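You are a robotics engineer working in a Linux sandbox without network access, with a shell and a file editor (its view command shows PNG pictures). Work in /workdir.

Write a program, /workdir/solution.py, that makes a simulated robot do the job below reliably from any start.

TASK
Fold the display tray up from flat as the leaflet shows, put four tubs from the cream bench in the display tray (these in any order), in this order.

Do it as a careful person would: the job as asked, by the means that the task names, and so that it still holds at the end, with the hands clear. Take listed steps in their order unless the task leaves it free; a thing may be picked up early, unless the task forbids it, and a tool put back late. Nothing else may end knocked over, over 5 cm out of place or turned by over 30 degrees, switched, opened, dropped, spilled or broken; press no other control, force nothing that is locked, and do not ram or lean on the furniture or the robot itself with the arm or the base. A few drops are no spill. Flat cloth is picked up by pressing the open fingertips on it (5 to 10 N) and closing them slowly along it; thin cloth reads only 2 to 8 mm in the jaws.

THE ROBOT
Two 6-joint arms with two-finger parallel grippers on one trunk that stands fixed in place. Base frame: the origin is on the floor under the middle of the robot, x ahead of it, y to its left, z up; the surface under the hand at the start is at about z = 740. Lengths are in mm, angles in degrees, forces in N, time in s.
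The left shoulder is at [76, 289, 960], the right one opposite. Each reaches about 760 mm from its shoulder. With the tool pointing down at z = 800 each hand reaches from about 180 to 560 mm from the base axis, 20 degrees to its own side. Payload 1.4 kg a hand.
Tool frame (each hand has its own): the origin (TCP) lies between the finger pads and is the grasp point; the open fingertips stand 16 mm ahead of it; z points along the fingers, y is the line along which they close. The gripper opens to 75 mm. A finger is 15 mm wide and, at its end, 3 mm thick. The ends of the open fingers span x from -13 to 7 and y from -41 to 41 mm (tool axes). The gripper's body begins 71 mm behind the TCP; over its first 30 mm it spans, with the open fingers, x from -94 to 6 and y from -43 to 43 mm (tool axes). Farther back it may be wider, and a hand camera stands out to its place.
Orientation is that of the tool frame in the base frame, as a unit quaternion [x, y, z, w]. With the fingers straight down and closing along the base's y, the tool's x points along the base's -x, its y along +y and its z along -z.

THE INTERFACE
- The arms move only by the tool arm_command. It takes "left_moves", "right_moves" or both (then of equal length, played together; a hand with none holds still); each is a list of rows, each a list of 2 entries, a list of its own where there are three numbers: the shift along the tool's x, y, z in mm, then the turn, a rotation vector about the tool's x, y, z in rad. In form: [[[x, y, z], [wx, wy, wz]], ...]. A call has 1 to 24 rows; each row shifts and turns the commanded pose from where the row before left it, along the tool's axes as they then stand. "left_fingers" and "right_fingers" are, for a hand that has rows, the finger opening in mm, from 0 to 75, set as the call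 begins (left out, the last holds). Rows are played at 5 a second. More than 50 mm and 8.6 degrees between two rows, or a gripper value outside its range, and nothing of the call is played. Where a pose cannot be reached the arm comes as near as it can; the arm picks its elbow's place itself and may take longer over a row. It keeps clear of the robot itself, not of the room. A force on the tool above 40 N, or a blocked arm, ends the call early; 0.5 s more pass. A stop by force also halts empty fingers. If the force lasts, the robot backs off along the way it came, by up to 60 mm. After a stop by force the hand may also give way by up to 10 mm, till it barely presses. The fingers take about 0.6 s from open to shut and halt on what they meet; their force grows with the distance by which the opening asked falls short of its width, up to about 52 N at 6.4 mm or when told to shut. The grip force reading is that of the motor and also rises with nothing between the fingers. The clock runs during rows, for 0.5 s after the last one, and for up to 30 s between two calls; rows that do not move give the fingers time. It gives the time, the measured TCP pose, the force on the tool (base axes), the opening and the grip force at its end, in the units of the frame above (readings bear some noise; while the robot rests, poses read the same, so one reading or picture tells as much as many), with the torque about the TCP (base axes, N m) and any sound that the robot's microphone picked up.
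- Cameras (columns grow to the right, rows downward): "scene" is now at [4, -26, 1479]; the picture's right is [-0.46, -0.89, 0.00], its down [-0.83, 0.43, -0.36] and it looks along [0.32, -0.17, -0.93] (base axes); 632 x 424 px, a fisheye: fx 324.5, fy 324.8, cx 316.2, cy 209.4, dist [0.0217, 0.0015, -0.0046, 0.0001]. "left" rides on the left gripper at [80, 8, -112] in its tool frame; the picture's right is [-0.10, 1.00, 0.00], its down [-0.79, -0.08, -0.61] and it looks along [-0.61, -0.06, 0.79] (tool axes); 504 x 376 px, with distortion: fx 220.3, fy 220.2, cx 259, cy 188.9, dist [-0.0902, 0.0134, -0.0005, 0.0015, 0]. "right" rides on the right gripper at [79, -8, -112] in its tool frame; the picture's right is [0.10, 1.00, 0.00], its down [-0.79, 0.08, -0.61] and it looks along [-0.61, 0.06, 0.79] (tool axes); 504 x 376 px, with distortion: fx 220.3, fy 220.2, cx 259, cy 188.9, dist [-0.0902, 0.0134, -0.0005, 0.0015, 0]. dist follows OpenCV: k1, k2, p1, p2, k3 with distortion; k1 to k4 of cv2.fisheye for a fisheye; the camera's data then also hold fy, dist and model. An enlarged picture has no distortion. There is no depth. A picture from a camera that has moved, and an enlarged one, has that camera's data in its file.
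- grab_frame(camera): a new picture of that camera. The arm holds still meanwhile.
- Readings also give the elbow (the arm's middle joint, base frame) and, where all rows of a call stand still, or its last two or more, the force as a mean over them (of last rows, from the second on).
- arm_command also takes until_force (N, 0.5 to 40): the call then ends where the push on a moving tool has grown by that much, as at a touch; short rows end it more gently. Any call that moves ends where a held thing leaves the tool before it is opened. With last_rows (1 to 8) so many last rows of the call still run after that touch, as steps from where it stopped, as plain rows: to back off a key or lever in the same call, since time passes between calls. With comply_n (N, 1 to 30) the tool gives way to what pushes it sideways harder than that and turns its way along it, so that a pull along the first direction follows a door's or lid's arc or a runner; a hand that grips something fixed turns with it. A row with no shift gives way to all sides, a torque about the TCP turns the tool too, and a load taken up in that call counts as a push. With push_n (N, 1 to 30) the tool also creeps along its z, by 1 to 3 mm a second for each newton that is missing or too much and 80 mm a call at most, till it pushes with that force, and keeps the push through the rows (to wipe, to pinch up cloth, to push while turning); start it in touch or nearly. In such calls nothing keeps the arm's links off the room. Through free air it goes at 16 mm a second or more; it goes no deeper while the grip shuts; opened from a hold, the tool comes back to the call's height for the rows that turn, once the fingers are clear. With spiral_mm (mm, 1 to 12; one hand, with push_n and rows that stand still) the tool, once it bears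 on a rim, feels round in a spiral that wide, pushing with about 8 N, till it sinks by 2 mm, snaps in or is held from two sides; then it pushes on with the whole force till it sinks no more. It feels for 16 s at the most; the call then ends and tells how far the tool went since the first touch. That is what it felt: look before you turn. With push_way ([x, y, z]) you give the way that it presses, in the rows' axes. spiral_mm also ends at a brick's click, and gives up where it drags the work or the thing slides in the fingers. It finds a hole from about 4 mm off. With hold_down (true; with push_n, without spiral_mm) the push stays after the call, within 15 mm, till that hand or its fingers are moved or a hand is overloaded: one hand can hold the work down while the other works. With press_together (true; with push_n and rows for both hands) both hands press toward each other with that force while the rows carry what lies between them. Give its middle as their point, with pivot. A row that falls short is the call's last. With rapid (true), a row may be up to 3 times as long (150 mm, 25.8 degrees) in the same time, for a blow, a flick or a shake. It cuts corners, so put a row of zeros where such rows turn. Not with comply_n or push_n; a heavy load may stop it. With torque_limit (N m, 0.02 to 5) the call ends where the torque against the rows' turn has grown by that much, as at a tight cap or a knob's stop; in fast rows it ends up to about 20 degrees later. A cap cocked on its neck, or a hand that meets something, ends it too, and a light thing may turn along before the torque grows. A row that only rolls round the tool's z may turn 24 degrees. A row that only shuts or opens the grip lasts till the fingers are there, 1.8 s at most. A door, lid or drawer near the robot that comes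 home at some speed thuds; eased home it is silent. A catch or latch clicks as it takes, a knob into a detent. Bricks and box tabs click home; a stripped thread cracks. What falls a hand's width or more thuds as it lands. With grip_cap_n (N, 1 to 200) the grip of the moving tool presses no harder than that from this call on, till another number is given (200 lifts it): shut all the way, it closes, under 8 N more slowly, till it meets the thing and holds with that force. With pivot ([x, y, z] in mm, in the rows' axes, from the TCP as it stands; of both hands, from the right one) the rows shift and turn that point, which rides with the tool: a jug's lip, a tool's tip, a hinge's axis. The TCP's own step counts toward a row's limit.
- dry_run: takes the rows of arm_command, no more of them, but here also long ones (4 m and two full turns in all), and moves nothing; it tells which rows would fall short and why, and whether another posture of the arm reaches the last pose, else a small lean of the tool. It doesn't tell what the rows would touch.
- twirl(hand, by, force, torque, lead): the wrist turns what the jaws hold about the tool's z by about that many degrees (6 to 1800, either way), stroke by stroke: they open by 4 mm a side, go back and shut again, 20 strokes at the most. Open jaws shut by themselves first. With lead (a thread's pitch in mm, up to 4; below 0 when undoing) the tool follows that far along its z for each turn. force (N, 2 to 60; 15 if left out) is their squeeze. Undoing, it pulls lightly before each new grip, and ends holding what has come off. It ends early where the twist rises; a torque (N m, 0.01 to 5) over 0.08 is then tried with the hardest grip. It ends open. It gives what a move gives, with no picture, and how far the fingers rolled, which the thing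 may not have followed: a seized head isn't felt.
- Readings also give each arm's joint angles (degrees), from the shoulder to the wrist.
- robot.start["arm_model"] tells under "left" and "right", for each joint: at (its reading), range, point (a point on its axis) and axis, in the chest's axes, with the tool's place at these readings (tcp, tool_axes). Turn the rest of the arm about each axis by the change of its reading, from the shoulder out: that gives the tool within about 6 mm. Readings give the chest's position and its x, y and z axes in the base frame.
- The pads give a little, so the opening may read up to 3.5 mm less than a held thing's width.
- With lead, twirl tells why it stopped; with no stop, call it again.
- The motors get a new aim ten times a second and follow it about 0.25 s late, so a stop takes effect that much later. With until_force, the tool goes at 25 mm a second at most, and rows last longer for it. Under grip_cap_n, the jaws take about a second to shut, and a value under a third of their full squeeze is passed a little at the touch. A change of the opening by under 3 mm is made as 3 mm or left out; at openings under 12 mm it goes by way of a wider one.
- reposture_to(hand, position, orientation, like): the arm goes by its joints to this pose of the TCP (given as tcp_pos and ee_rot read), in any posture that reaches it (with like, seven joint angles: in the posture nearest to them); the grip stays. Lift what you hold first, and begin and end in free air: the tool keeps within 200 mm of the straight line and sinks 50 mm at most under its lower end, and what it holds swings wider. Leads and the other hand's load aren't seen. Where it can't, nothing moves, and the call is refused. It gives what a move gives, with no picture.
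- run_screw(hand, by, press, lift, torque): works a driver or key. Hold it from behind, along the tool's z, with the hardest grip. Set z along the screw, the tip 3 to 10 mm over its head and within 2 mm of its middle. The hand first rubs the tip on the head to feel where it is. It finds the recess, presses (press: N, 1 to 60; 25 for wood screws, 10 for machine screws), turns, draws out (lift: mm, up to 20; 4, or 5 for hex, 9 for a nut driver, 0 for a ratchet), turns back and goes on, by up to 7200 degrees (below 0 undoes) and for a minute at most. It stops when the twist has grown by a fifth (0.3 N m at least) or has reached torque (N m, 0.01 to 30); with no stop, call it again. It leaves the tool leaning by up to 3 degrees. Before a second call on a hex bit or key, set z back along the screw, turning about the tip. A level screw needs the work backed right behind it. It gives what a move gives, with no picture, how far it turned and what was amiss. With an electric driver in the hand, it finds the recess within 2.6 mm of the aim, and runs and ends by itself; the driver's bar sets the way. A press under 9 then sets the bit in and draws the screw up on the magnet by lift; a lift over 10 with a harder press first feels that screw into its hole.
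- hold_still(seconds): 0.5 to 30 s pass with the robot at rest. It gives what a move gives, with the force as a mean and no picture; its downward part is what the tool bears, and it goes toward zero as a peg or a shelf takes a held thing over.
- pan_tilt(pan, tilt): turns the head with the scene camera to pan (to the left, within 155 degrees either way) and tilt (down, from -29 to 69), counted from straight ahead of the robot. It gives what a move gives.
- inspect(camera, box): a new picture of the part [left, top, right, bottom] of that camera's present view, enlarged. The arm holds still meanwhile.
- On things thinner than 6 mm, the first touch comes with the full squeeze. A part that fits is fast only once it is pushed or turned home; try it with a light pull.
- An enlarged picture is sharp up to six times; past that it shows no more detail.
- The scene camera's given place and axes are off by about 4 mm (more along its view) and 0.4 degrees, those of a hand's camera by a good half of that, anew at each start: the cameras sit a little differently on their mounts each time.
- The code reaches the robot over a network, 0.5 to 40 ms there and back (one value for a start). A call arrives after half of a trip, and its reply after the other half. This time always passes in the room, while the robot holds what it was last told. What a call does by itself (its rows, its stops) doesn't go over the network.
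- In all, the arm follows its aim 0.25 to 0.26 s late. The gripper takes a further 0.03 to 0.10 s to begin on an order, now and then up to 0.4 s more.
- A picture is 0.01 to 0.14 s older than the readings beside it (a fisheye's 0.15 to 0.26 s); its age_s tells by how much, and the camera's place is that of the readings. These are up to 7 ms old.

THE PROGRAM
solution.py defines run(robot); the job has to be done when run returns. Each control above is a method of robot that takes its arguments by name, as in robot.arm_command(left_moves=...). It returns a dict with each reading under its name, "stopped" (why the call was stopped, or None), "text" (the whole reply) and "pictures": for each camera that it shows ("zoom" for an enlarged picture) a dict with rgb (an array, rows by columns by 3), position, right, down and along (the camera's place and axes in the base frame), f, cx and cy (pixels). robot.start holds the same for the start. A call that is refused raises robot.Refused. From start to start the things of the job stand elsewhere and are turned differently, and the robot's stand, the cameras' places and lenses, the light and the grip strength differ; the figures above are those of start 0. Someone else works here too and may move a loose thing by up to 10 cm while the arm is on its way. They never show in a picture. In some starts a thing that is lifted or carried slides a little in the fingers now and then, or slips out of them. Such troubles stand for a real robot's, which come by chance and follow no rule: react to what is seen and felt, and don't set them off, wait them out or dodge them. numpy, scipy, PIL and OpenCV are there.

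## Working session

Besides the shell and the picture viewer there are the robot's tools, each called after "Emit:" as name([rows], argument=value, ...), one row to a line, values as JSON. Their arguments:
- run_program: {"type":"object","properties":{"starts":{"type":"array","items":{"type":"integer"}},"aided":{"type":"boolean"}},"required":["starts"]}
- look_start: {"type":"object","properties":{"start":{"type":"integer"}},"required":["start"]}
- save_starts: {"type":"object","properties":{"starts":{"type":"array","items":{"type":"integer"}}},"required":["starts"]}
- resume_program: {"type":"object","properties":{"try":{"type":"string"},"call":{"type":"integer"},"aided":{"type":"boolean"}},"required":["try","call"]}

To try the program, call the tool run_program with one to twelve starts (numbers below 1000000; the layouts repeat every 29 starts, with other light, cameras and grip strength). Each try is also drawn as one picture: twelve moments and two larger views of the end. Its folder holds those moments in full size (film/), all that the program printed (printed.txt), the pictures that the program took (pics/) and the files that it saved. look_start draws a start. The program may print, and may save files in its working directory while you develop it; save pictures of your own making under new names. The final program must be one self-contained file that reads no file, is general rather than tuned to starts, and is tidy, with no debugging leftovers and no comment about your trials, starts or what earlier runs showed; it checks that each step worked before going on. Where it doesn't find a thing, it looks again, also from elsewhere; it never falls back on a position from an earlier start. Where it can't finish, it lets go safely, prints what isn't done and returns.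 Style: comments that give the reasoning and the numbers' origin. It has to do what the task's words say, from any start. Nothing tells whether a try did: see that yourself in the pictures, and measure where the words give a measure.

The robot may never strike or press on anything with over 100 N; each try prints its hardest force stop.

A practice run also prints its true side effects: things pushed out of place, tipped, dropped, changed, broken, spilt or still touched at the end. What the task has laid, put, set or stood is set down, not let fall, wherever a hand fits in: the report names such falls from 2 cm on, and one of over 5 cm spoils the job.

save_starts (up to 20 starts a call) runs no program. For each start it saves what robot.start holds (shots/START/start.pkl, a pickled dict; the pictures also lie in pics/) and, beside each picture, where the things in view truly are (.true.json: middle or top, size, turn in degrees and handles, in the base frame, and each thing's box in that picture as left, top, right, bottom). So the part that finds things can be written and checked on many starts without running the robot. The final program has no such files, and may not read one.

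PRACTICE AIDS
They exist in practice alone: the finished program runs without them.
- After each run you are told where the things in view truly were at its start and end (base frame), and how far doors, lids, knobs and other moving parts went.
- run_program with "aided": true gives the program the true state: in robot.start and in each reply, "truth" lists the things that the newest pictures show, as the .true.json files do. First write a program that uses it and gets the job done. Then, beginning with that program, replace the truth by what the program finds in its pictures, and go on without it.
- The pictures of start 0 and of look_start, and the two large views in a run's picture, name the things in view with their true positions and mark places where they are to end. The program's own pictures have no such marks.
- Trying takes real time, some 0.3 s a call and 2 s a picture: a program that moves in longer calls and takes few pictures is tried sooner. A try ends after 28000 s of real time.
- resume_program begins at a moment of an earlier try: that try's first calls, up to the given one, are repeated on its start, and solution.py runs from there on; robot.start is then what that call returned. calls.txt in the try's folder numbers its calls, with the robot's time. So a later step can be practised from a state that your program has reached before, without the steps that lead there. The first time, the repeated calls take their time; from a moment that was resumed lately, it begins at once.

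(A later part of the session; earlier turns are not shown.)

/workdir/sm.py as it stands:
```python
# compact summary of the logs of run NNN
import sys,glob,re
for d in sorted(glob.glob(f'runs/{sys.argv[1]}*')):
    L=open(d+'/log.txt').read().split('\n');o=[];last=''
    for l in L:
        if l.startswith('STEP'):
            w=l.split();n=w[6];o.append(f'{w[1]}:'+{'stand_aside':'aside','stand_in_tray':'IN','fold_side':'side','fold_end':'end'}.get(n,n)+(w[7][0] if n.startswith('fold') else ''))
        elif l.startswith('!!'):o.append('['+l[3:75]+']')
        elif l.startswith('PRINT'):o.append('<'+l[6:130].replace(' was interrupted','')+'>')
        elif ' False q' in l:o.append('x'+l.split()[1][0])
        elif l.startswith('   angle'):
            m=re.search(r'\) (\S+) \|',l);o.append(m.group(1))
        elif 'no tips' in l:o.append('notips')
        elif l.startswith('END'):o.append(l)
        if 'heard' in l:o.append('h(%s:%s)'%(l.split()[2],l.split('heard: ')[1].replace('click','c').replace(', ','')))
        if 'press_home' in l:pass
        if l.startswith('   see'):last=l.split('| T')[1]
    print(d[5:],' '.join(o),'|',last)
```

```bash
cd /workdir; python3 sm.py 110; grep -n -B12 -A30 "left the tool" runs/110_start70007/log.txt | cut -c1-220 | head -120
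```

```text
110_start70001 7:calibrate 38:aside 50:aside 62:aside 74:aside 86:drag 98:drag 110:drag 120:sider 82 87 80 163:sidel 86 88 78 207:swivel 218:endr h(tuck:cc) 262:endl h(tuck:cc) 330:IN [put_down stopped in row 7 (right hand): the force on the tool changed by] [put_down stopped in row 1 (right hand): the force on the tool changed by] 349:IN 364:IN [put_down stopped in row 7 (right hand): the force on the tool changed by] 381:IN 395:None <Done: the tray is folded and locked, and the four tubs stand in it.> END t 604 real 1144 |  
110_start70002 7:calibrate 38:aside 50:aside 62:aside 74:aside 86:drag 98:drag 108:sider 86 87 82 152:sidel 82 87 80 195:swivel 206:endr h(tuck:cc) 258:endl h(tuck:cc) 319:IN 333:IN 348:IN 362:IN 376:None <Done: the tray is folded and locked, and the four tubs stand in it.> END t 590 real 1112 |  
110_start70003 7:calibrate 38:aside 50:aside 62:aside 74:drag 86:drag 96:sider 82 87 82 139:sidel 82 87 80 182:swivel 193:endr h(tuck:cc) 252:endl h(tuck:cc) 297:IN 311:IN 326:IN [put_down stopped in row 7 (right hand): the force on the tool changed by] 343:IN 357:None <Done: the tray is folded and locked, and the four tubs stand in it.> END t 556 real 1001 |  
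110_start70004 7:calibrate 38:aside 50:aside 62:aside [put_down stopped in row 2 (right hand): the force on the tool changed by] 77:aside 89:drag 101:drag 112:sider 84 84 82 155:sidel 84 86 80 198:swivel 209:endr h(tuck:cc) 261:endl h(tuck:cc) 321:IN 335:IN 350:IN 364:IN 378:None <Done: the tray is folded and locked, and the four tubs stand in it.> END t 585 real 1100 |  
110_start70005 7:calibrate 38:aside 50:aside [put_down stopped in row 2 (left hand): the force on the tool changed by ] 65:aside 77:drag xs 90:drag 102:drag 112:sider 84 87 81 155:sidel 84 88 80 198:swivel 209:endr h(tuck:cc) 261:endl h(tuck:cc) 314:IN [put_down stopped in row 7 (right hand): the force on the tool changed by] 331:IN 346:IN [put_down stopped in row 7 (right hand): the force on the tool changed by] 363:IN 377:None <Done: the tray is folded and locked, and the four tubs stand in it.> END t 585 real 1070 |  
110_start70006 7:calibrate 38:aside 50:aside 62:drag 74:sider 84 86 80 117:sidel 83 86 79 160:swivel 171:endr h(tuck:cc) 231:endl h(tuck:cc) 284:IN [put_down stopped in row 7 (right hand): the force on the tool changed by] 301:IN 316:IN 330:IN 344:None <Done: the tray is folded and locked, and the four tubs stand in it.> END t 538 real 976 |  
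110_start70007 7:calibrate 38:aside 50:aside [put_down stopped in row 2 (left hand): the force on the tool changed by ] 65:aside 77:drag xs 90:drag 102:drag 111:sider 84 88 81 155:sidel 84 92 76 198:swivel 209:endr h(tuck:cc) 268:endl h(tuck:cc) 313:IN [transfer stopped in row 14 (right hand): the held thing left the tool; t] <stand_in_tray: stopped in row 14 (right hand): the held thing left the tool; the commanded pose is now the m> 327:right_tub 341:IN 356:IN 370:IN [put_down stopped in row 7 (right hand): the force on the tool changed by] [put_down stopped in row 1 (right hand): the force on the tool changed by] 390:IN [put_down stopped in row 7 (right hand): the force on the tool changed by] 407:None <Done: the tray is folded and locked, and the four tubs stand in it.> END t 635 real 1154 |  
110_start70008 7:calibrate 38:aside 50:aside 62:aside [put_down stopped in row 2 (right hand): the force on the tool changed by] 77:drag 89:drag 99:sider 86 85 84 143:sidel 84 87 80 187:swivel 198:endr h(tuck:cc) 262:endl h(tuck:cc) 307:IN 321:IN 336:IN 350:IN 364:None <Done: the tray is folded and locked, and the four tubs stand in it.> END t 578 real 1014 |  
110_start70009 7:calibrate 38:aside 50:aside 62:aside 74:drag 84:sider 86 87 80 128:sidel 84 88 79 171:swivel 182:endr h(tuck:cc) 234:endl h(tuck:cc) 278:IN 292:IN 307:IN [put_down stopped in row 7 (right hand): the force on the tool changed by] 324:IN 338:None <Done: the tray is folded and locked, and the four tubs stand in it.> END t 546 real 976 |  
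110_start70010 7:calibrate 38:aside 50:aside 62:aside [put_down stopped in row 2 (left hand): the force on the tool changed by ] 77:aside 89:drag xs 102:drag 113:sider 84 84 82 156:sidel 86 86 82 200:swivel 211:endr h(tuck:cc) 254:endl h(tuck:cc) 307:IN 321:IN 336:IN 350:IN 364:None <Done: the tray is folded and locked, and the four tubs stand in it.> END t 573 real 1050 |  
110_start70011 7:calibrate 38:aside 50:aside 62:aside 74:aside [put_down stopped in row 2 (left hand): the force on the tool changed by ] 89:drag 101:drag 110:sider 84 86 81 154:sidel 84 87 80 197:swivel 208:endr h(tuck:cc) 260:endl h(tuck:cc) 313:IN 327:IN [put_down stopped in row 7 (right hand): the force on the tool changed by] 345:IN 359:IN 373:None <Done: the tray is folded and locked, and the four tubs stand in it.> END t 592 real 1058 |  
110_start70012 7:calibrate 38:aside 50:aside 62:aside 74:drag 86:drag 97:sider 84 88 82 141:sidel 86 90 82 185:swivel 196:endr h(tuck:cc) 248:endl h(tuck:cc) 293:IN 307:IN 322:IN 336:IN 350:None <Done: the tray is folded and locked, and the four tubs stand in it.> END t 568 real 1064 |  
314- 306   477 press_home  l [ 81.2   1.4 107.8] L [0 0] e [-1.7  1.4 -2.1] F [-2  3  0] w 0.0 40.5
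315- 307   479 press_home  l [83.  -1.5 57.7] L [0 0] e [-0.  -1.4 -1.3] F [ 1 -1  1] w 0.0 40.4
316- 308   481 press_home  l [85.4 -1.  48.9] L [-1  0] e [ 4.8  5.3 12.8] F [ 1 -1 25] w 0.0 41.0
317- 309   483 press_home  l [ 83.6   2.4 108.7] L [0 1] e [ 0.6  2.2 -1.3] F [-1  1 -2] w 0.0 40.1
318-   see scene True q 0.73 m 3 [440.2  -5.5] -89.1 [88 84 87 88 76 90 89 90 90 91 90 90] | T 
319-   found [ 380.  -383.5] [365.6 361.8] [474.3 361.3] [ 482.  -358.2] filled 0 | T  
320-   stray 0 [ 380.  -383.5] [365.6 361.8] [474.3 361.3] [ 482.  -358.2]
321-STEP 313 t 487 real 915 stand_in_tray site [440.   0.]
322- 314   490 approach    r [354.8  39.5 117.3] L [-2 10] e [ 1.1  0.4 -1.9] F [ 0 -6  0] w 74.9 0.0
323-   tubs right [ 482.  -358.2] -> [ 478.2 -361.4] | T  
324- 317   494 seize       r [356.9  34.4  48.7] L [-2 10] e [ 0.  -0.8 -1.5] F [ 0 -1  1] w 74.9 0.1
325- 318   497 seize       r [357.9  35.2  47.8] L [-2 10] e [ 1.   0.  -2.4] F [ 0 -1  1] w 47.2 9.7
326:!! transfer stopped in row 14 (right hand): the held thing left the tool; the commanded pose is now the measured one ['stopped in row 14 (right hand): the held thing left the tool; the commanded pose is now the measu
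327- 319   501 transfer    r [107.7  39.2 141.7] L [ 4 10] e [0. 0. 0.] F [ 3 -7 -2] w 15.2 0.0
328-   SNAP 1 !!transfer 
329:PRINT stand_in_tray was interrupted: stopped in row 14 (right hand): the held thing left the tool; the commanded pose is now the measured one
330- 321   503 back_off    r [109.1  37.1 139.8] L [3 9] e [ 1.4 -1.9 -2. ] F [1 0 0] w 60.1 0.1
331-reposture right [0. 0. 0.] None
332-reposture left [0. 0. 0.] None
333-   see scene True q 0.74 m 1 [440.2  -5.5] -89.1 [88 84 87 88 76 90 89 90 90 91 90 90] | T 
334-   found [ 380. -384.] [365.6 361.6] [474.3 361.1] [ 488.9 -174.8] filled 0 | T  
335-   stray 0 [ 380. -384.] [365.6 361.6] [474.3 361.1] [ 488.9 -174.8]
336-STEP 327 t 508 real 949 right_tub [ 488.9 -174.8] site [440.   0.]
337-   examine [ 488.9 -174.8] -> None others [ 380. -384.] [365.6 361.6] [474.3 361.1] [ 488.9 -174.8] real 18.2 | T
338-   SNAP 2 examine 
339-   see scene True q 0.73 m 1 [440.2  -5.4] -89.1 [88 84 87 88 76 90 89 90 90 91 90 90] | T 
340-   found [ 380.  -384.2] [365.6 361.5] [474.5 361.5] [ 488.7 -175. ] filled 0 | T  
341-   stray 0 [ 380.  -384.2] [365.6 361.5] [474.5 361.5] [ 488.7 -175. ]
342-STEP 341 t 524 real 978 stand_in_tray site [440.   0.]
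343- 342   527 approach    l [365.7  41.2 119.7] L [-1 10] e [-0.9 -1.3  0.5] F [-2 -5 -1] w 74.6 0.1
344-   tubs left [474.5 361.5] -> [478.6 359.9] | T  
345- 345   531 seize       l [364.   46.2  49.9] L [-1 10] e [-1.  -0.5 -0.3] F [ 1 -1  3] w 74.6 0.1
346- 346   534 seize       l [363.4  47.   48.7] L [-1 10] e [-1.6  0.3 -1.6] F [0 1 2] w 47.2 10.1
347- 348   541 transfer    l [ 31.8  37.8 141.7] L [11  1] e [-1.3  1.6  0. ] F [ 3 -5 -1] w 47.2 9.8
348- 350   546 put_down    l [34.7 32.4 48.8] L [10  0] e [ 0.3 -2.   1.3] F [-2  2  5] w 47.2 9.6
349- 351   547 put_down    l [33.8 33.  46.7] L [10  0] e [-0.5 -1.4 -0.8] F [ 5 -7  1] w 60.2 0.1
350- 352   548 put_down    l [ 32.1  36.7 114.7] L [10  1] e [-1.1  0.5 -4.5] F [ 0  0 -1] w 60.2 0.1
351-   see scene True q 0.70 m 0 [440.3  -5.3] -89.1 [88 84 87 88 76 90 89 90 90 91 90 90] | T 
352-   found [365.1 361.3] [ 380.1 -384. ] [ 488.7 -174.7] filled 0 | T  
353-   stray 0 [472.3  37.7] [365.1 361.3] [ 380.1 -384. ] [ 488.7 -174.7]
354-STEP 356 t 552 real 1021 stand_in_tray site [440.   0.]
355- 357   554 approach    l [367.8 -71.4 119.5] L [0 0] e [ 0.1 -1.6  0.5] F [-1 -5 -1] w 75.0 0.0
356-   tubs left [365.1 361.3] -> [367.6 361.2] | T  
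357- 360   558 seize       l [366.8 -68.6  49.4] L [0 0] e [-0.8 -1.3 -0.5] F [ 0 -3  2] w 75.0 0.1
358- 361   561 seize       l [367.3 -67.1  48.5] L [0 0] e [-0.2  0.1 -1.4] F [-2 -3  1] w 46.9 9.5
359- 362   566 transfer    l [ 35.  -36.6 142. ] L [0 0] e [-1.  -0.6  0.5] F [ 5 -8 -1] w 46.9 9.9
```

View /workdir/runs/110_start70007/film.png

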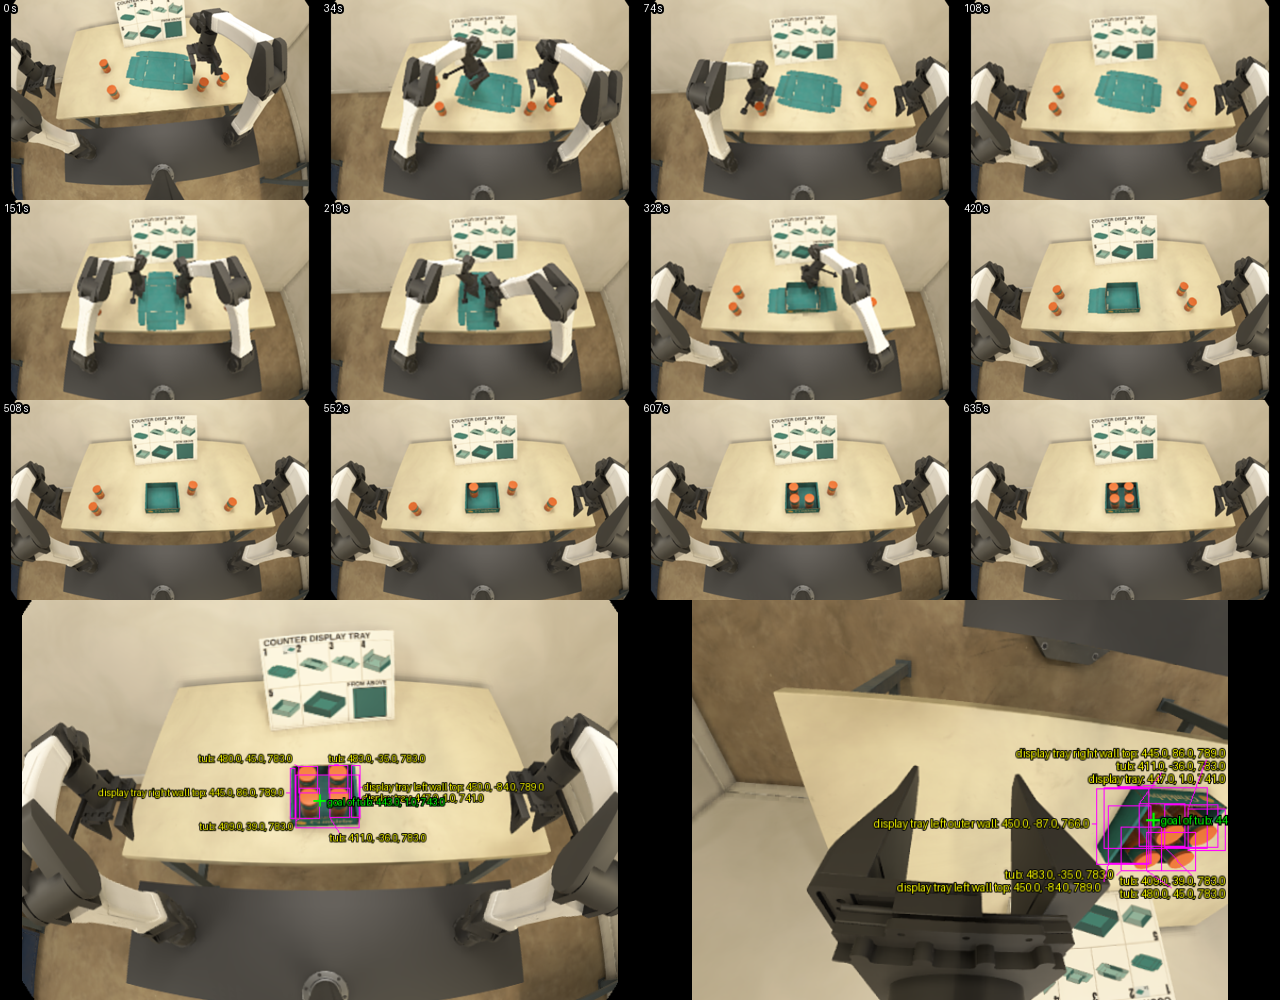

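```bash
cd /workdir; sed -n 1,470p fin/a_base.py
```

```text
"""Fold the display tray up from its flat blank, then stand the four tubs in it.

A crease in this card springs back by 70 degrees or so, so every panel that has to stay up
on its own is first folded far past upright. One hand always pins the base while the other
folds, and both work best on the sides of the tray that face left and right. Hence the plan:

  1. find the blank, and calibrate the arms and cameras against its outline;
  2. stand the tubs aside, out of the way of the blank and the hands;
  3. slide the blank round until its long walls face left and right;
  4. fold up each long wall and fold in its two ears;
  5. swivel the tray by a quarter turn;
  6. raise each end wall, roll it over the ears and press its tabs into their slots;
  7. stand the tubs in the tray, two by two.

After every step the robot looks at the bench and picks the next step from what it sees, so a
step that missed, or a thing that was moved, is simply dealt with again, and a tub that has
slipped out and fallen over is stood up.
Lengths are in mm, forces in N, and angles in degrees unless they are joint or hinge states.
"""
from collections import Counter, namedtuple
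from contextlib import contextmanager, suppress
from itertools import permutations, product

import cv2
import numpy as np
from scipy.ndimage import map_coordinates, maximum_filter1d
from scipy.spatial.distance import cdist
from scipy.spatial.transform import Rotation

BENCH = 740.0
HANDS = ("right", "left")
SIDE = {"left": 1, "right": -1}
OTHER = {"left": "right", "right": "left"}
UP = np.array([0.0, 0.0, 1.0])
DOWN = np.diag([-1.0, 1.0, -1.0])  # fingers down, closing along y, camera toward the robot
TIP = 16.0                         # the fingertips stand this far ahead of the TCP


class Interrupted(Exception):
    """A step cannot go on as planned; the robot backs off and looks again."""


class Slipped(Interrupted):
    """What was between the fingers has left them."""


class Touched(Interrupted):
    """The force on a hand has ended its move."""


class Unfinished(Exception):
    """The job cannot be finished."""


# ---------------------------------------------------------------- geometry

def rot(vector):
    return cv2.Rodrigues(np.array(vector, float))[0]


def rotvec(R):
    return Rotation.from_matrix(R).as_rotvec()


def rot_x(degrees):
    return rot([np.radians(degrees), 0, 0])


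def rot_y(degrees):
    return rot([0, np.radians(degrees), 0])


def rot_z(degrees):
    return rot([0, 0, np.radians(degrees)])


def norm(v):
    return np.linalg.norm(v, axis=-1)


def unit(v):
    return np.asarray(v, float) / max(norm(v), 1e-9)


def toward(degrees):
    """Unit vector in the plane of x and z, turned up from x."""
    return np.array([np.cos(np.radians(degrees)), 0, np.sin(np.radians(degrees))])


def heading(v):
    return np.degrees(np.arctan2(v[1], v[0]))


def wrap(angle, period):
    return (angle + period / 2) % period - period / 2


def leaning(yaw, lean):
    """A hand whose fingers slant toward this heading; a positive lean lowers its camera."""
    return rot_z(yaw) @ rot_y(-lean) @ DOWN


def degrees_between(A, B):
    return np.degrees(norm(rotvec(A.T @ B)))


def on_bench(xy, height=0.0):
    """The point or points at this height over the bench."""
    xy = np.asarray(xy, float)
    return np.concatenate([xy, np.full(xy.shape[:-1] + (1,), BENCH + height)], -1)


def grid(centre, half, step):
    a = np.arange(-half, half + 1e-6, step)
    return np.stack(np.meshgrid(a, a), -1).reshape(-1, 2) + centre


def distance_to_segment(points, a, b):
    share = np.clip((points - a) @ (b - a) / max(norm(b - a) ** 2, 1e-9), 0, 1)
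    return norm(points - a - np.multiply.outer(share, b - a))


def carried_to(offset):
    """Maps a small motion (shift, turn) of one point of a body to that of a point nearby."""
    T = np.eye(6)
    T[:3, 3:] = -np.cross(offset, np.eye(3)).T
    return T


class Arm:
    """Kinematics of one arm: a turret, three parallel pitch joints and a two-axis wrist."""

    JOINTS = [0, 1, 3, 4, 5, 6]  # the third joint of the model is fixed
    BODY = 205.0                 # a wrist nearer than this to its turret meets the trunk

    def __init__(self, model, chest):
        self.q0 = np.radians(np.array(model["at"])[self.JOINTS])
        self.limits = np.radians(np.array(model["range"])[self.JOINTS])
        self.limits[2, 0] += np.radians(20)  # a straighter elbow has no reach in reserve
        self.points = np.array(model["point"], float)[self.JOINTS] + chest
        self.axes = np.array([unit(a) for a in np.array(model["axis"])[self.JOINTS]])
        self.p0 = np.array(model["tcp"], float) + chest
        U, _, V = np.linalg.svd(np.array(model["tool_axes"], float).T)
        self.R0 = U @ V
        self.turret = self.points[0, :2]
        # The last two axes meet in the wrist point, which moves in the plane of the pitch joints.
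        along = np.linalg.lstsq(np.c_[self.axes[4], -self.axes[5]],
                                self.points[5] - self.points[4], rcond=None)[0][0]
        wrist = self.points[4] + along * self.axes[4]
        self.wrist = self.R0.T @ (wrist - self.p0)
        radial = np.cross(self.axes[1], UP)
        self.azimuth = np.arctan2(radial[1], radial[0])
        plane = [complex((p[:2] - self.turret) @ radial[:2], p[2])
                 for p in (*self.points[1:4], wrist)]
        self.shoulder, self.links = plane[0], np.diff(plane)
        self.pointing = complex(self.R0[:, 2] @ radial, self.R0[2, 2])

    def chain(self, q):
        """The tool's pose, and a point on and the direction of each joint's axis."""
        R, t, points, axes = np.eye(3), np.zeros(3), [], []
        for axis, point, turn in zip(self.axes, self.points, q - self.q0):
            points.append(R @ point + t)
            axes.append(R @ axis)
            R = R @ rot(axis * turn)
            t = points[-1] - R @ point
        return R @ self.p0 + t, R @ self.R0, np.array(points), np.array(axes)

    def pose(self, q):
        return self.chain(q)[:2]

    def jacobian(self, q):
        p, _, points, axes = self.chain(q)
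        return np.vstack([np.cross(axes, p - points).T, axes.T])

    def gravity(self, q):
        """Torque (N m) on each joint from rough link masses; only its pattern matters."""
        p, R, points, axes = self.chain(q)
        masses = [(1, 1.4, points[1:3].mean(0)), (2, 1.0, points[2:4].mean(0)),
                  (3, 0.45, points[3:5].mean(0)), (4, 0.4, p + R @ [-44, 0, -160]),
                  (5, 0.7, p + R @ [-35, 0, -95])]
        torque = np.zeros(6)
        for link, mass, centre in masses:
            moments = np.cross(centre - points, -9.81e-3 * mass * UP)
            torque[:link + 1] += (moments * axes).sum(1)[:link + 1]
        return torque

    def solve(self, p, R):
        """Elbow-up joint angles for a pose, or None beyond the reach."""
        wrist = p + R @ self.wrist
        out = wrist[:2] - self.turret
        azimuth = np.arctan2(out[1], out[0])
        turn = complex(R[:2, 2] @ unit(out), R[2, 2]) / self.pointing
        turn /= max(abs(turn), 1e-9)
        span = complex(norm(out), wrist[2]) - self.links[2] * turn - self.shoulder
        a, b, c = abs(self.links[0]), abs(self.links[1]), abs(span)
        if not abs(a - b) + 20 < c < a + b:
            return None
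        upper = a * np.exp(1j * (np.angle(span) + np.arccos((a * a + c * c - b * b) / (2 * a * c))))
        pitch = -np.angle([upper / self.links[0], (span - upper) / self.links[1], turn])
        rest = (rot(UP * (azimuth - self.azimuth)) @ rot(self.axes[1] * pitch[2])).T @ R

        def about(axis, v, w):
            return np.arctan2(axis @ np.cross(v, w), v @ w - (axis @ v) * (axis @ w))

        fifth = about(self.axes[4], self.R0[:, 2], rest[:, 2])
        sixth = about(self.axes[5], self.R0[:, 0], rot(-self.axes[4] * fifth) @ rest[:, 0])
        q = self.q0 + [(azimuth - self.azimuth) * np.sign(self.axes[0, 2]),
                       *np.diff(pitch, prepend=0), fifth, sixth]
        middle = self.limits.mean(1)
        return middle + wrap(q - middle, 2 * np.pi)

    def slack(self, p, R):
        """Degrees left to the nearest joint limit; 3 mm to the trunk count as one degree."""
        q = self.solve(p, R)
        if q is None:
            return -99.0
        joints = np.degrees(np.minimum(q - self.limits[:, 0], self.limits[:, 1] - q)).min()
        return min(joints, (norm((p + R @ self.wrist)[:2] - self.turret) - self.BODY) / 3)


# ---------------------------------------------------------------- pictures

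# Axes (right, down, along) and place of each hand's camera in its tool frame.
MOUNT = {h: np.c_[unit([-0.1 * g, 0.995, 0]), unit([-0.786, -0.08 * g, -0.613]),
                  unit([-0.61, -0.063 * g, 0.79])] for h, g in SIDE.items()}
MOUNT_PLACE = {h: np.array([79.5, 8.0 * g, -112.0]) for h, g in SIDE.items()}


def project(pic, points):
    """Base-frame points to pixels, for pinhole, radially distorted and fisheye cameras."""
    d = np.asarray(points, float) - pic["position"]
    z = np.maximum(d @ pic["along"], 1e-3)
    x, y = d @ pic["right"] / z, d @ pic["down"] / z
    r2 = x * x + y * y
    if pic.get("model") == "fisheye":
        r = np.sqrt(r2) + 1e-12
        t = np.arctan(r)
        scale = t * np.polyval([*pic["dist"][::-1], 1], t * t) / r
        x, y = x * scale, y * scale
    elif pic.get("model") == "radial":
        k1, k2, p1, p2, k3 = pic["dist"]
        scale = 1 + r2 * (k1 + r2 * (k2 + r2 * k3))
        x, y = (x * scale + 2 * p1 * x * y + p2 * (r2 + 2 * x * x),
                y * scale + p1 * (r2 + 2 * y * y) + 2 * p2 * x * y)
    return np.stack([x * pic["f"] + pic["cx"], y * pic.get("fy", pic["f"]) + pic["cy"]], -1)


def in_view(pic, points):
    """Within 60 degrees of the camera's axis, where its lens model holds."""
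    d = points - pic["position"]
    return d @ pic["along"] > 0.5 * norm(d)


def sample(image, pixels, outside=0.0, order=1):
    return map_coordinates(image, [pixels[..., 1], pixels[..., 0]], order=order, cval=outside)


def displaced(pic, error):
    """The picture with its camera shifted and turned by this error."""
    R = rot(error[3:])
    return {**pic, "position": pic["position"] + error[:3],
            **{axis: R @ pic[axis] for axis in ("right", "down", "along")}}


def tealness(rgb):
    """Above 0.1 on the card's faces; near or below 0 on its cut edges, the bench and the arms."""
    f = cv2.GaussianBlur(rgb.astype("f4"), (0, 0), 0.7)
    return ((f[..., 1] + f[..., 2]) / 2 - f[..., 0]) / (f.sum(-1) + 30)


def redness(rgb):
    """0.2 on a tub's orange and 0.15 in its glare; 0 on the cream bench and below that on teal."""
    r, g, b = cv2.split(cv2.GaussianBlur(rgb.astype("f4"), (0, 0), 0.6))
    # A bright picture clips the red. In this orange it stands 1.8 times as far over the green
    # as the green over the blue; a bench that is bright enough to clip has 185 or more in blue.
    r = r + (r > 245) * np.clip((185 - b) / 50, 0, 1) * np.maximum(g + 1.8 * (g - b) - r, 0)
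    return (r - g) / (r + g + b + 30)


def orangeness(rgb):
    """1 on a tub's orange, 0 on the bench, the brown floor and the tan edges of the card."""
    return np.clip((redness(rgb) - 0.09) / 0.08, 0, 1)


class TopView:
    """The scene picture laid on the bench's plane, x down the rows and y along them."""

    CELL = 4.0
    CORNER = np.array([40.0, -640.0])
    SHAPE = (225, 320)  # 900 by 1280 mm: all that the hands can reach

    def __init__(self, pic):
        self.eye = pic["position"]
        self.places = np.moveaxis(np.indices(self.SHAPE), 0, -1) * self.CELL + self.CORNER
        pixels = project(pic, on_bench(self.places)).astype("f4")
        self.rgb = cv2.remap(pic["rgb"], pixels[..., 0], pixels[..., 1], cv2.INTER_LINEAR)
        # Closing the gaps of up to 24 mm takes in cut edges, slots and deep shade.
        teal = (tealness(self.rgb) > 0.09).astype("u1")
        self.teal = cv2.morphologyEx(teal, cv2.MORPH_CLOSE, disc(3)) > 0

    def cells(self, xy):
        return (np.asarray(xy) - self.CORNER)[..., ::-1] / self.CELL

    def cover(self, bodies):
        """The cells that these convex bodies hide from the camera."""
        mask = np.zeros(self.SHAPE, "u1")
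        for points in bodies:
            d = points - self.eye
            shadow = self.eye[:2] + d[:, :2] * (BENCH - self.eye[2]) / d[:, 2:]
            fill_hull(mask, self.cells(shadow))
        return mask


def fill_hull(mask, pixels, value=1):
    cv2.fillConvexPoly(mask, cv2.convexHull(np.round(pixels * 8).astype("i4")), value, shift=3)


def disc(radius):
    return cv2.getStructuringElement(cv2.MORPH_ELLIPSE, (2 * radius + 1,) * 2)


class BenchMap:
    """How far each place is from the bench's edge, and from the leaflet that stands on it."""

    def __init__(self, view, blank):
        self.view = view
        rgb = cv2.GaussianBlur(view.rgb.astype("f4"), (0, 0), 1)
        things = cv2.dilate(blank | (orangeness(view.rgb) > 0.3), disc(4)) > 0
        # Most of a ring round the blank is bench. Shade and the lens darken it by up to a
        # quarter but keep its hue; the floor is darker still and the walls differ in hue.
        ring = (cv2.dilate(blank, disc(20)) > 0) & ~things
        ratio = rgb / np.median(rgb[ring], axis=0)
        level = ratio.mean(-1)
        alike = (level > 0.74) & (np.ptp(ratio, axis=-1) < 0.13 * level)
        alike = cv2.morphologyEx(alike.astype("u1"), cv2.MORPH_OPEN, disc(3))
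        labels = cv2.connectedComponents(alike | things)[1]
        own = labels == np.bincount(labels[blank > 0]).argmax()
        # The bench is convex, which cuts off a part of the blank that overhangs its edge.
        hull = np.zeros_like(alike)
        fill_hull(hull, np.argwhere(own & (alike > 0))[:, ::-1])
        bench = hull & cv2.morphologyEx(own.astype("u1"), cv2.MORPH_CLOSE, disc(6))
        # The leaflet stands beyond the blank. It shows by its teal drawings, some of them pale,
        # which lie within 60 mm of each other and have a margin of 30 mm round them.
        drawings = (tealness(view.rgb) > 0.03) & (cv2.dilate(blank, disc(6)) == 0)
        drawings &= view.places[..., 0] > view.places[blank > 0, 0].mean()
        drawings = cv2.morphologyEx(drawings.astype("u1"), cv2.MORPH_OPEN, disc(2))
        groups = cv2.connectedComponents(cv2.dilate(drawings, disc(8)))[1] * drawings
        leaflet = np.zeros_like(alike)
        if groups[view.teal].any():
            boldest = 1 + np.bincount(groups[view.teal])[1:].argmax()
            fill_hull(leaflet, np.argwhere(groups == boldest)[:, ::-1])
        self.leaflet = np.minimum(self.depth(1 - leaflet), 1000) - 30
        bench |= hull & (self.leaflet < 30)
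        self.edge = self.depth(bench) - self.depth(1 - bench)

    def depth(self, mask):
        return cv2.distanceTransform(mask, cv2.DIST_L2, 5) * self.view.CELL

    def to_edge(self, xy):
        return sample(self.edge, self.view.cells(xy), -100)

    def to_leaflet(self, xy):
        return sample(self.leaflet, self.view.cells(xy), -100)


# ---------------------------------------------------------------- the tubs

TUB_RADIUS, TUB_HEIGHT = 24.5, 80.0
CIRCLE = np.array([toward(angle)[::2] for angle in range(0, 360, 20)])


def tub_rings(pic, orange, places):
    """A function that gives the orange share of a ring round an upright tub at each place.

    The ring's angles count from the tub's far side, as seen from the camera."""
    away = places - pic["position"][:2]
    azimuth = np.arctan2(away[:, 1], away[:, 0])[:, None]

    def ring(radius, height, angles):
        a = azimuth + np.radians(angles)
        points = on_bench(places[:, None] + radius * np.stack([np.cos(a), np.sin(a)], -1), height)
        # What lies outside the picture speaks neither for nor against a tub.
        return np.where(in_view(pic, points), sample(orange, project(pic, points), 0.3), 0.3).mean(1)

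    return ring


def tub_fit(pic, orange, places, margin):
    """Near 1 where orange ends at the lid's far rim and at the near side of the foot."""
    ring = tub_rings(pic, orange, places)
    far, near = np.arange(-90, 91, 15), np.arange(120, 241, 15)
    lid = ring(TUB_RADIUS - margin, TUB_HEIGHT, far) - ring(TUB_RADIUS + margin, TUB_HEIGHT, far)
    foot = ring(TUB_RADIUS - margin, 14, near) - ring(TUB_RADIUS + margin, 0, near)
    inside = np.minimum(ring(TUB_RADIUS / 2, TUB_HEIGHT, np.arange(0, 360, 45)),
                        ring(TUB_RADIUS - margin, TUB_HEIGHT, near))
    return 0.55 * lid + 0.25 * foot + 0.2 * inside


def find_tubs(pic, centre, half):
    """Places of the upright tubs within a square."""
    orange = orangeness(pic["rgb"])
    places = grid(centre, half, 4)
    places = places[sample(orange, project(pic, on_bench(places, TUB_HEIGHT))) > 0.2]
    fit = tub_fit(pic, orange, places, 4.5) if len(places) else np.zeros(1)
    tubs = []
    while fit.max() > 0.55:
        rough = places[fit.argmax()]
        near = grid(rough, 5, 0.5)
        fine = tub_fit(pic, orange, near, 2.5)
        tub = np.average(near, axis=0, weights=np.maximum(fine - fine.max() + 0.03, 0))
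        # Two tubs that overlap in the picture feign a third, which has no orange of its own.
        core = np.vstack([on_bench(grid(tub, 12, 6), z) for z in (15, TUB_HEIGHT)])
        if len(stray_orange(pic, core, tubs)):
            tubs.append(tub)
        fit[norm(places - rough) < 42] = 0
    return tubs


def find_lids(pic, centre):
    """Places of the upright tubs in the tray, whose walls hide their feet.

    A lid is a disc that is reddish all over, and the label has a teal band 15 mm below it."""
    places, top = grid(centre, 80, 2), TUB_HEIGHT + CARD
    red = (redness(pic["rgb"]) > 0.06).astype("f4")
    ring, lids = tub_rings(pic, red, places), []
    whole = np.min([ring(radius, top, np.arange(0, 360, 15)) for radius in (7, 14, 21)], axis=0)
    while (fit := whole - 0.5 * ring(TUB_RADIUS, top - 15, np.arange(130, 231, 10))).max() > 0.8:
        near = norm(places - places[fit.argmax()]) < 42
        lids.append(places[near & (fit > fit.max() - 0.05)].mean(0))
        whole[near] = 0
        # This lid may hide the band of the tub behind it.
        fill_hull(red, project(pic, on_bench(lids[-1] + TUB_RADIUS * CIRCLE, top)), 0)
    return lids


def stray_orange(pic, points, tubs):
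    """Those of the points that show orange which does not belong to one of these upright tubs."""
    known = np.zeros(pic["rgb"].shape[:2], "u1")
    rim = (TUB_RADIUS + 7) * CIRCLE
    for tub in tubs:
        fill_hull(known, project(pic, np.vstack([on_bench(tub + rim, z) for z in (0, TUB_HEIGHT + CARD)])))
    pixels = project(pic, points)
    return points[(sample(orangeness(pic["rgb"]), pixels) > 0.5) & (sample(known, pixels, order=0) == 0)]


def densest(points):
    """The middle, seen from above, of the thickest tub-sized cluster among the points."""
    points = points[::1 + len(points) // 1000]
    near = norm(points[:, None] - points) < TUB_HEIGHT / 2
    return points[near[near.sum(1).argmax()], :2].mean(0)


# ---------------------------------------------------------------- the blank

# The tray's frame has X along the long walls, Y across them, and its origin under the base's
# middle. Sizes are those of the blank's outline and creases as the cameras show them.
CARD = 3.0
WALL_CREASE, EAR_CREASE, END_CREASE = 81.5, 85.0, 88.3
WALL = 48.0    # height of every wall
FLAP = 100.7   # outer wall, top strip and inner wall together
Panel = namedtuple("Panel", "parent pivot axis outline")


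def lay_out_panels():
    def box(x0, x1, y0, y1):
        return [(x0, -y0), (x1, -y1), (x1, y1), (x0, y0)]

    panels = {"base": Panel(None, None, None, box(-END_CREASE, END_CREASE, *[WALL_CREASE] * 2))}
    wall = [(-85.3, WALL_CREASE), (85.3, WALL_CREASE), (85.3, 129.5), (-85.3, 129.5)]
    ear = [(85, 84), (158, 84), (162.2, 88), (162.2, 112), (137, 124.2), (85, 127.6)]
```

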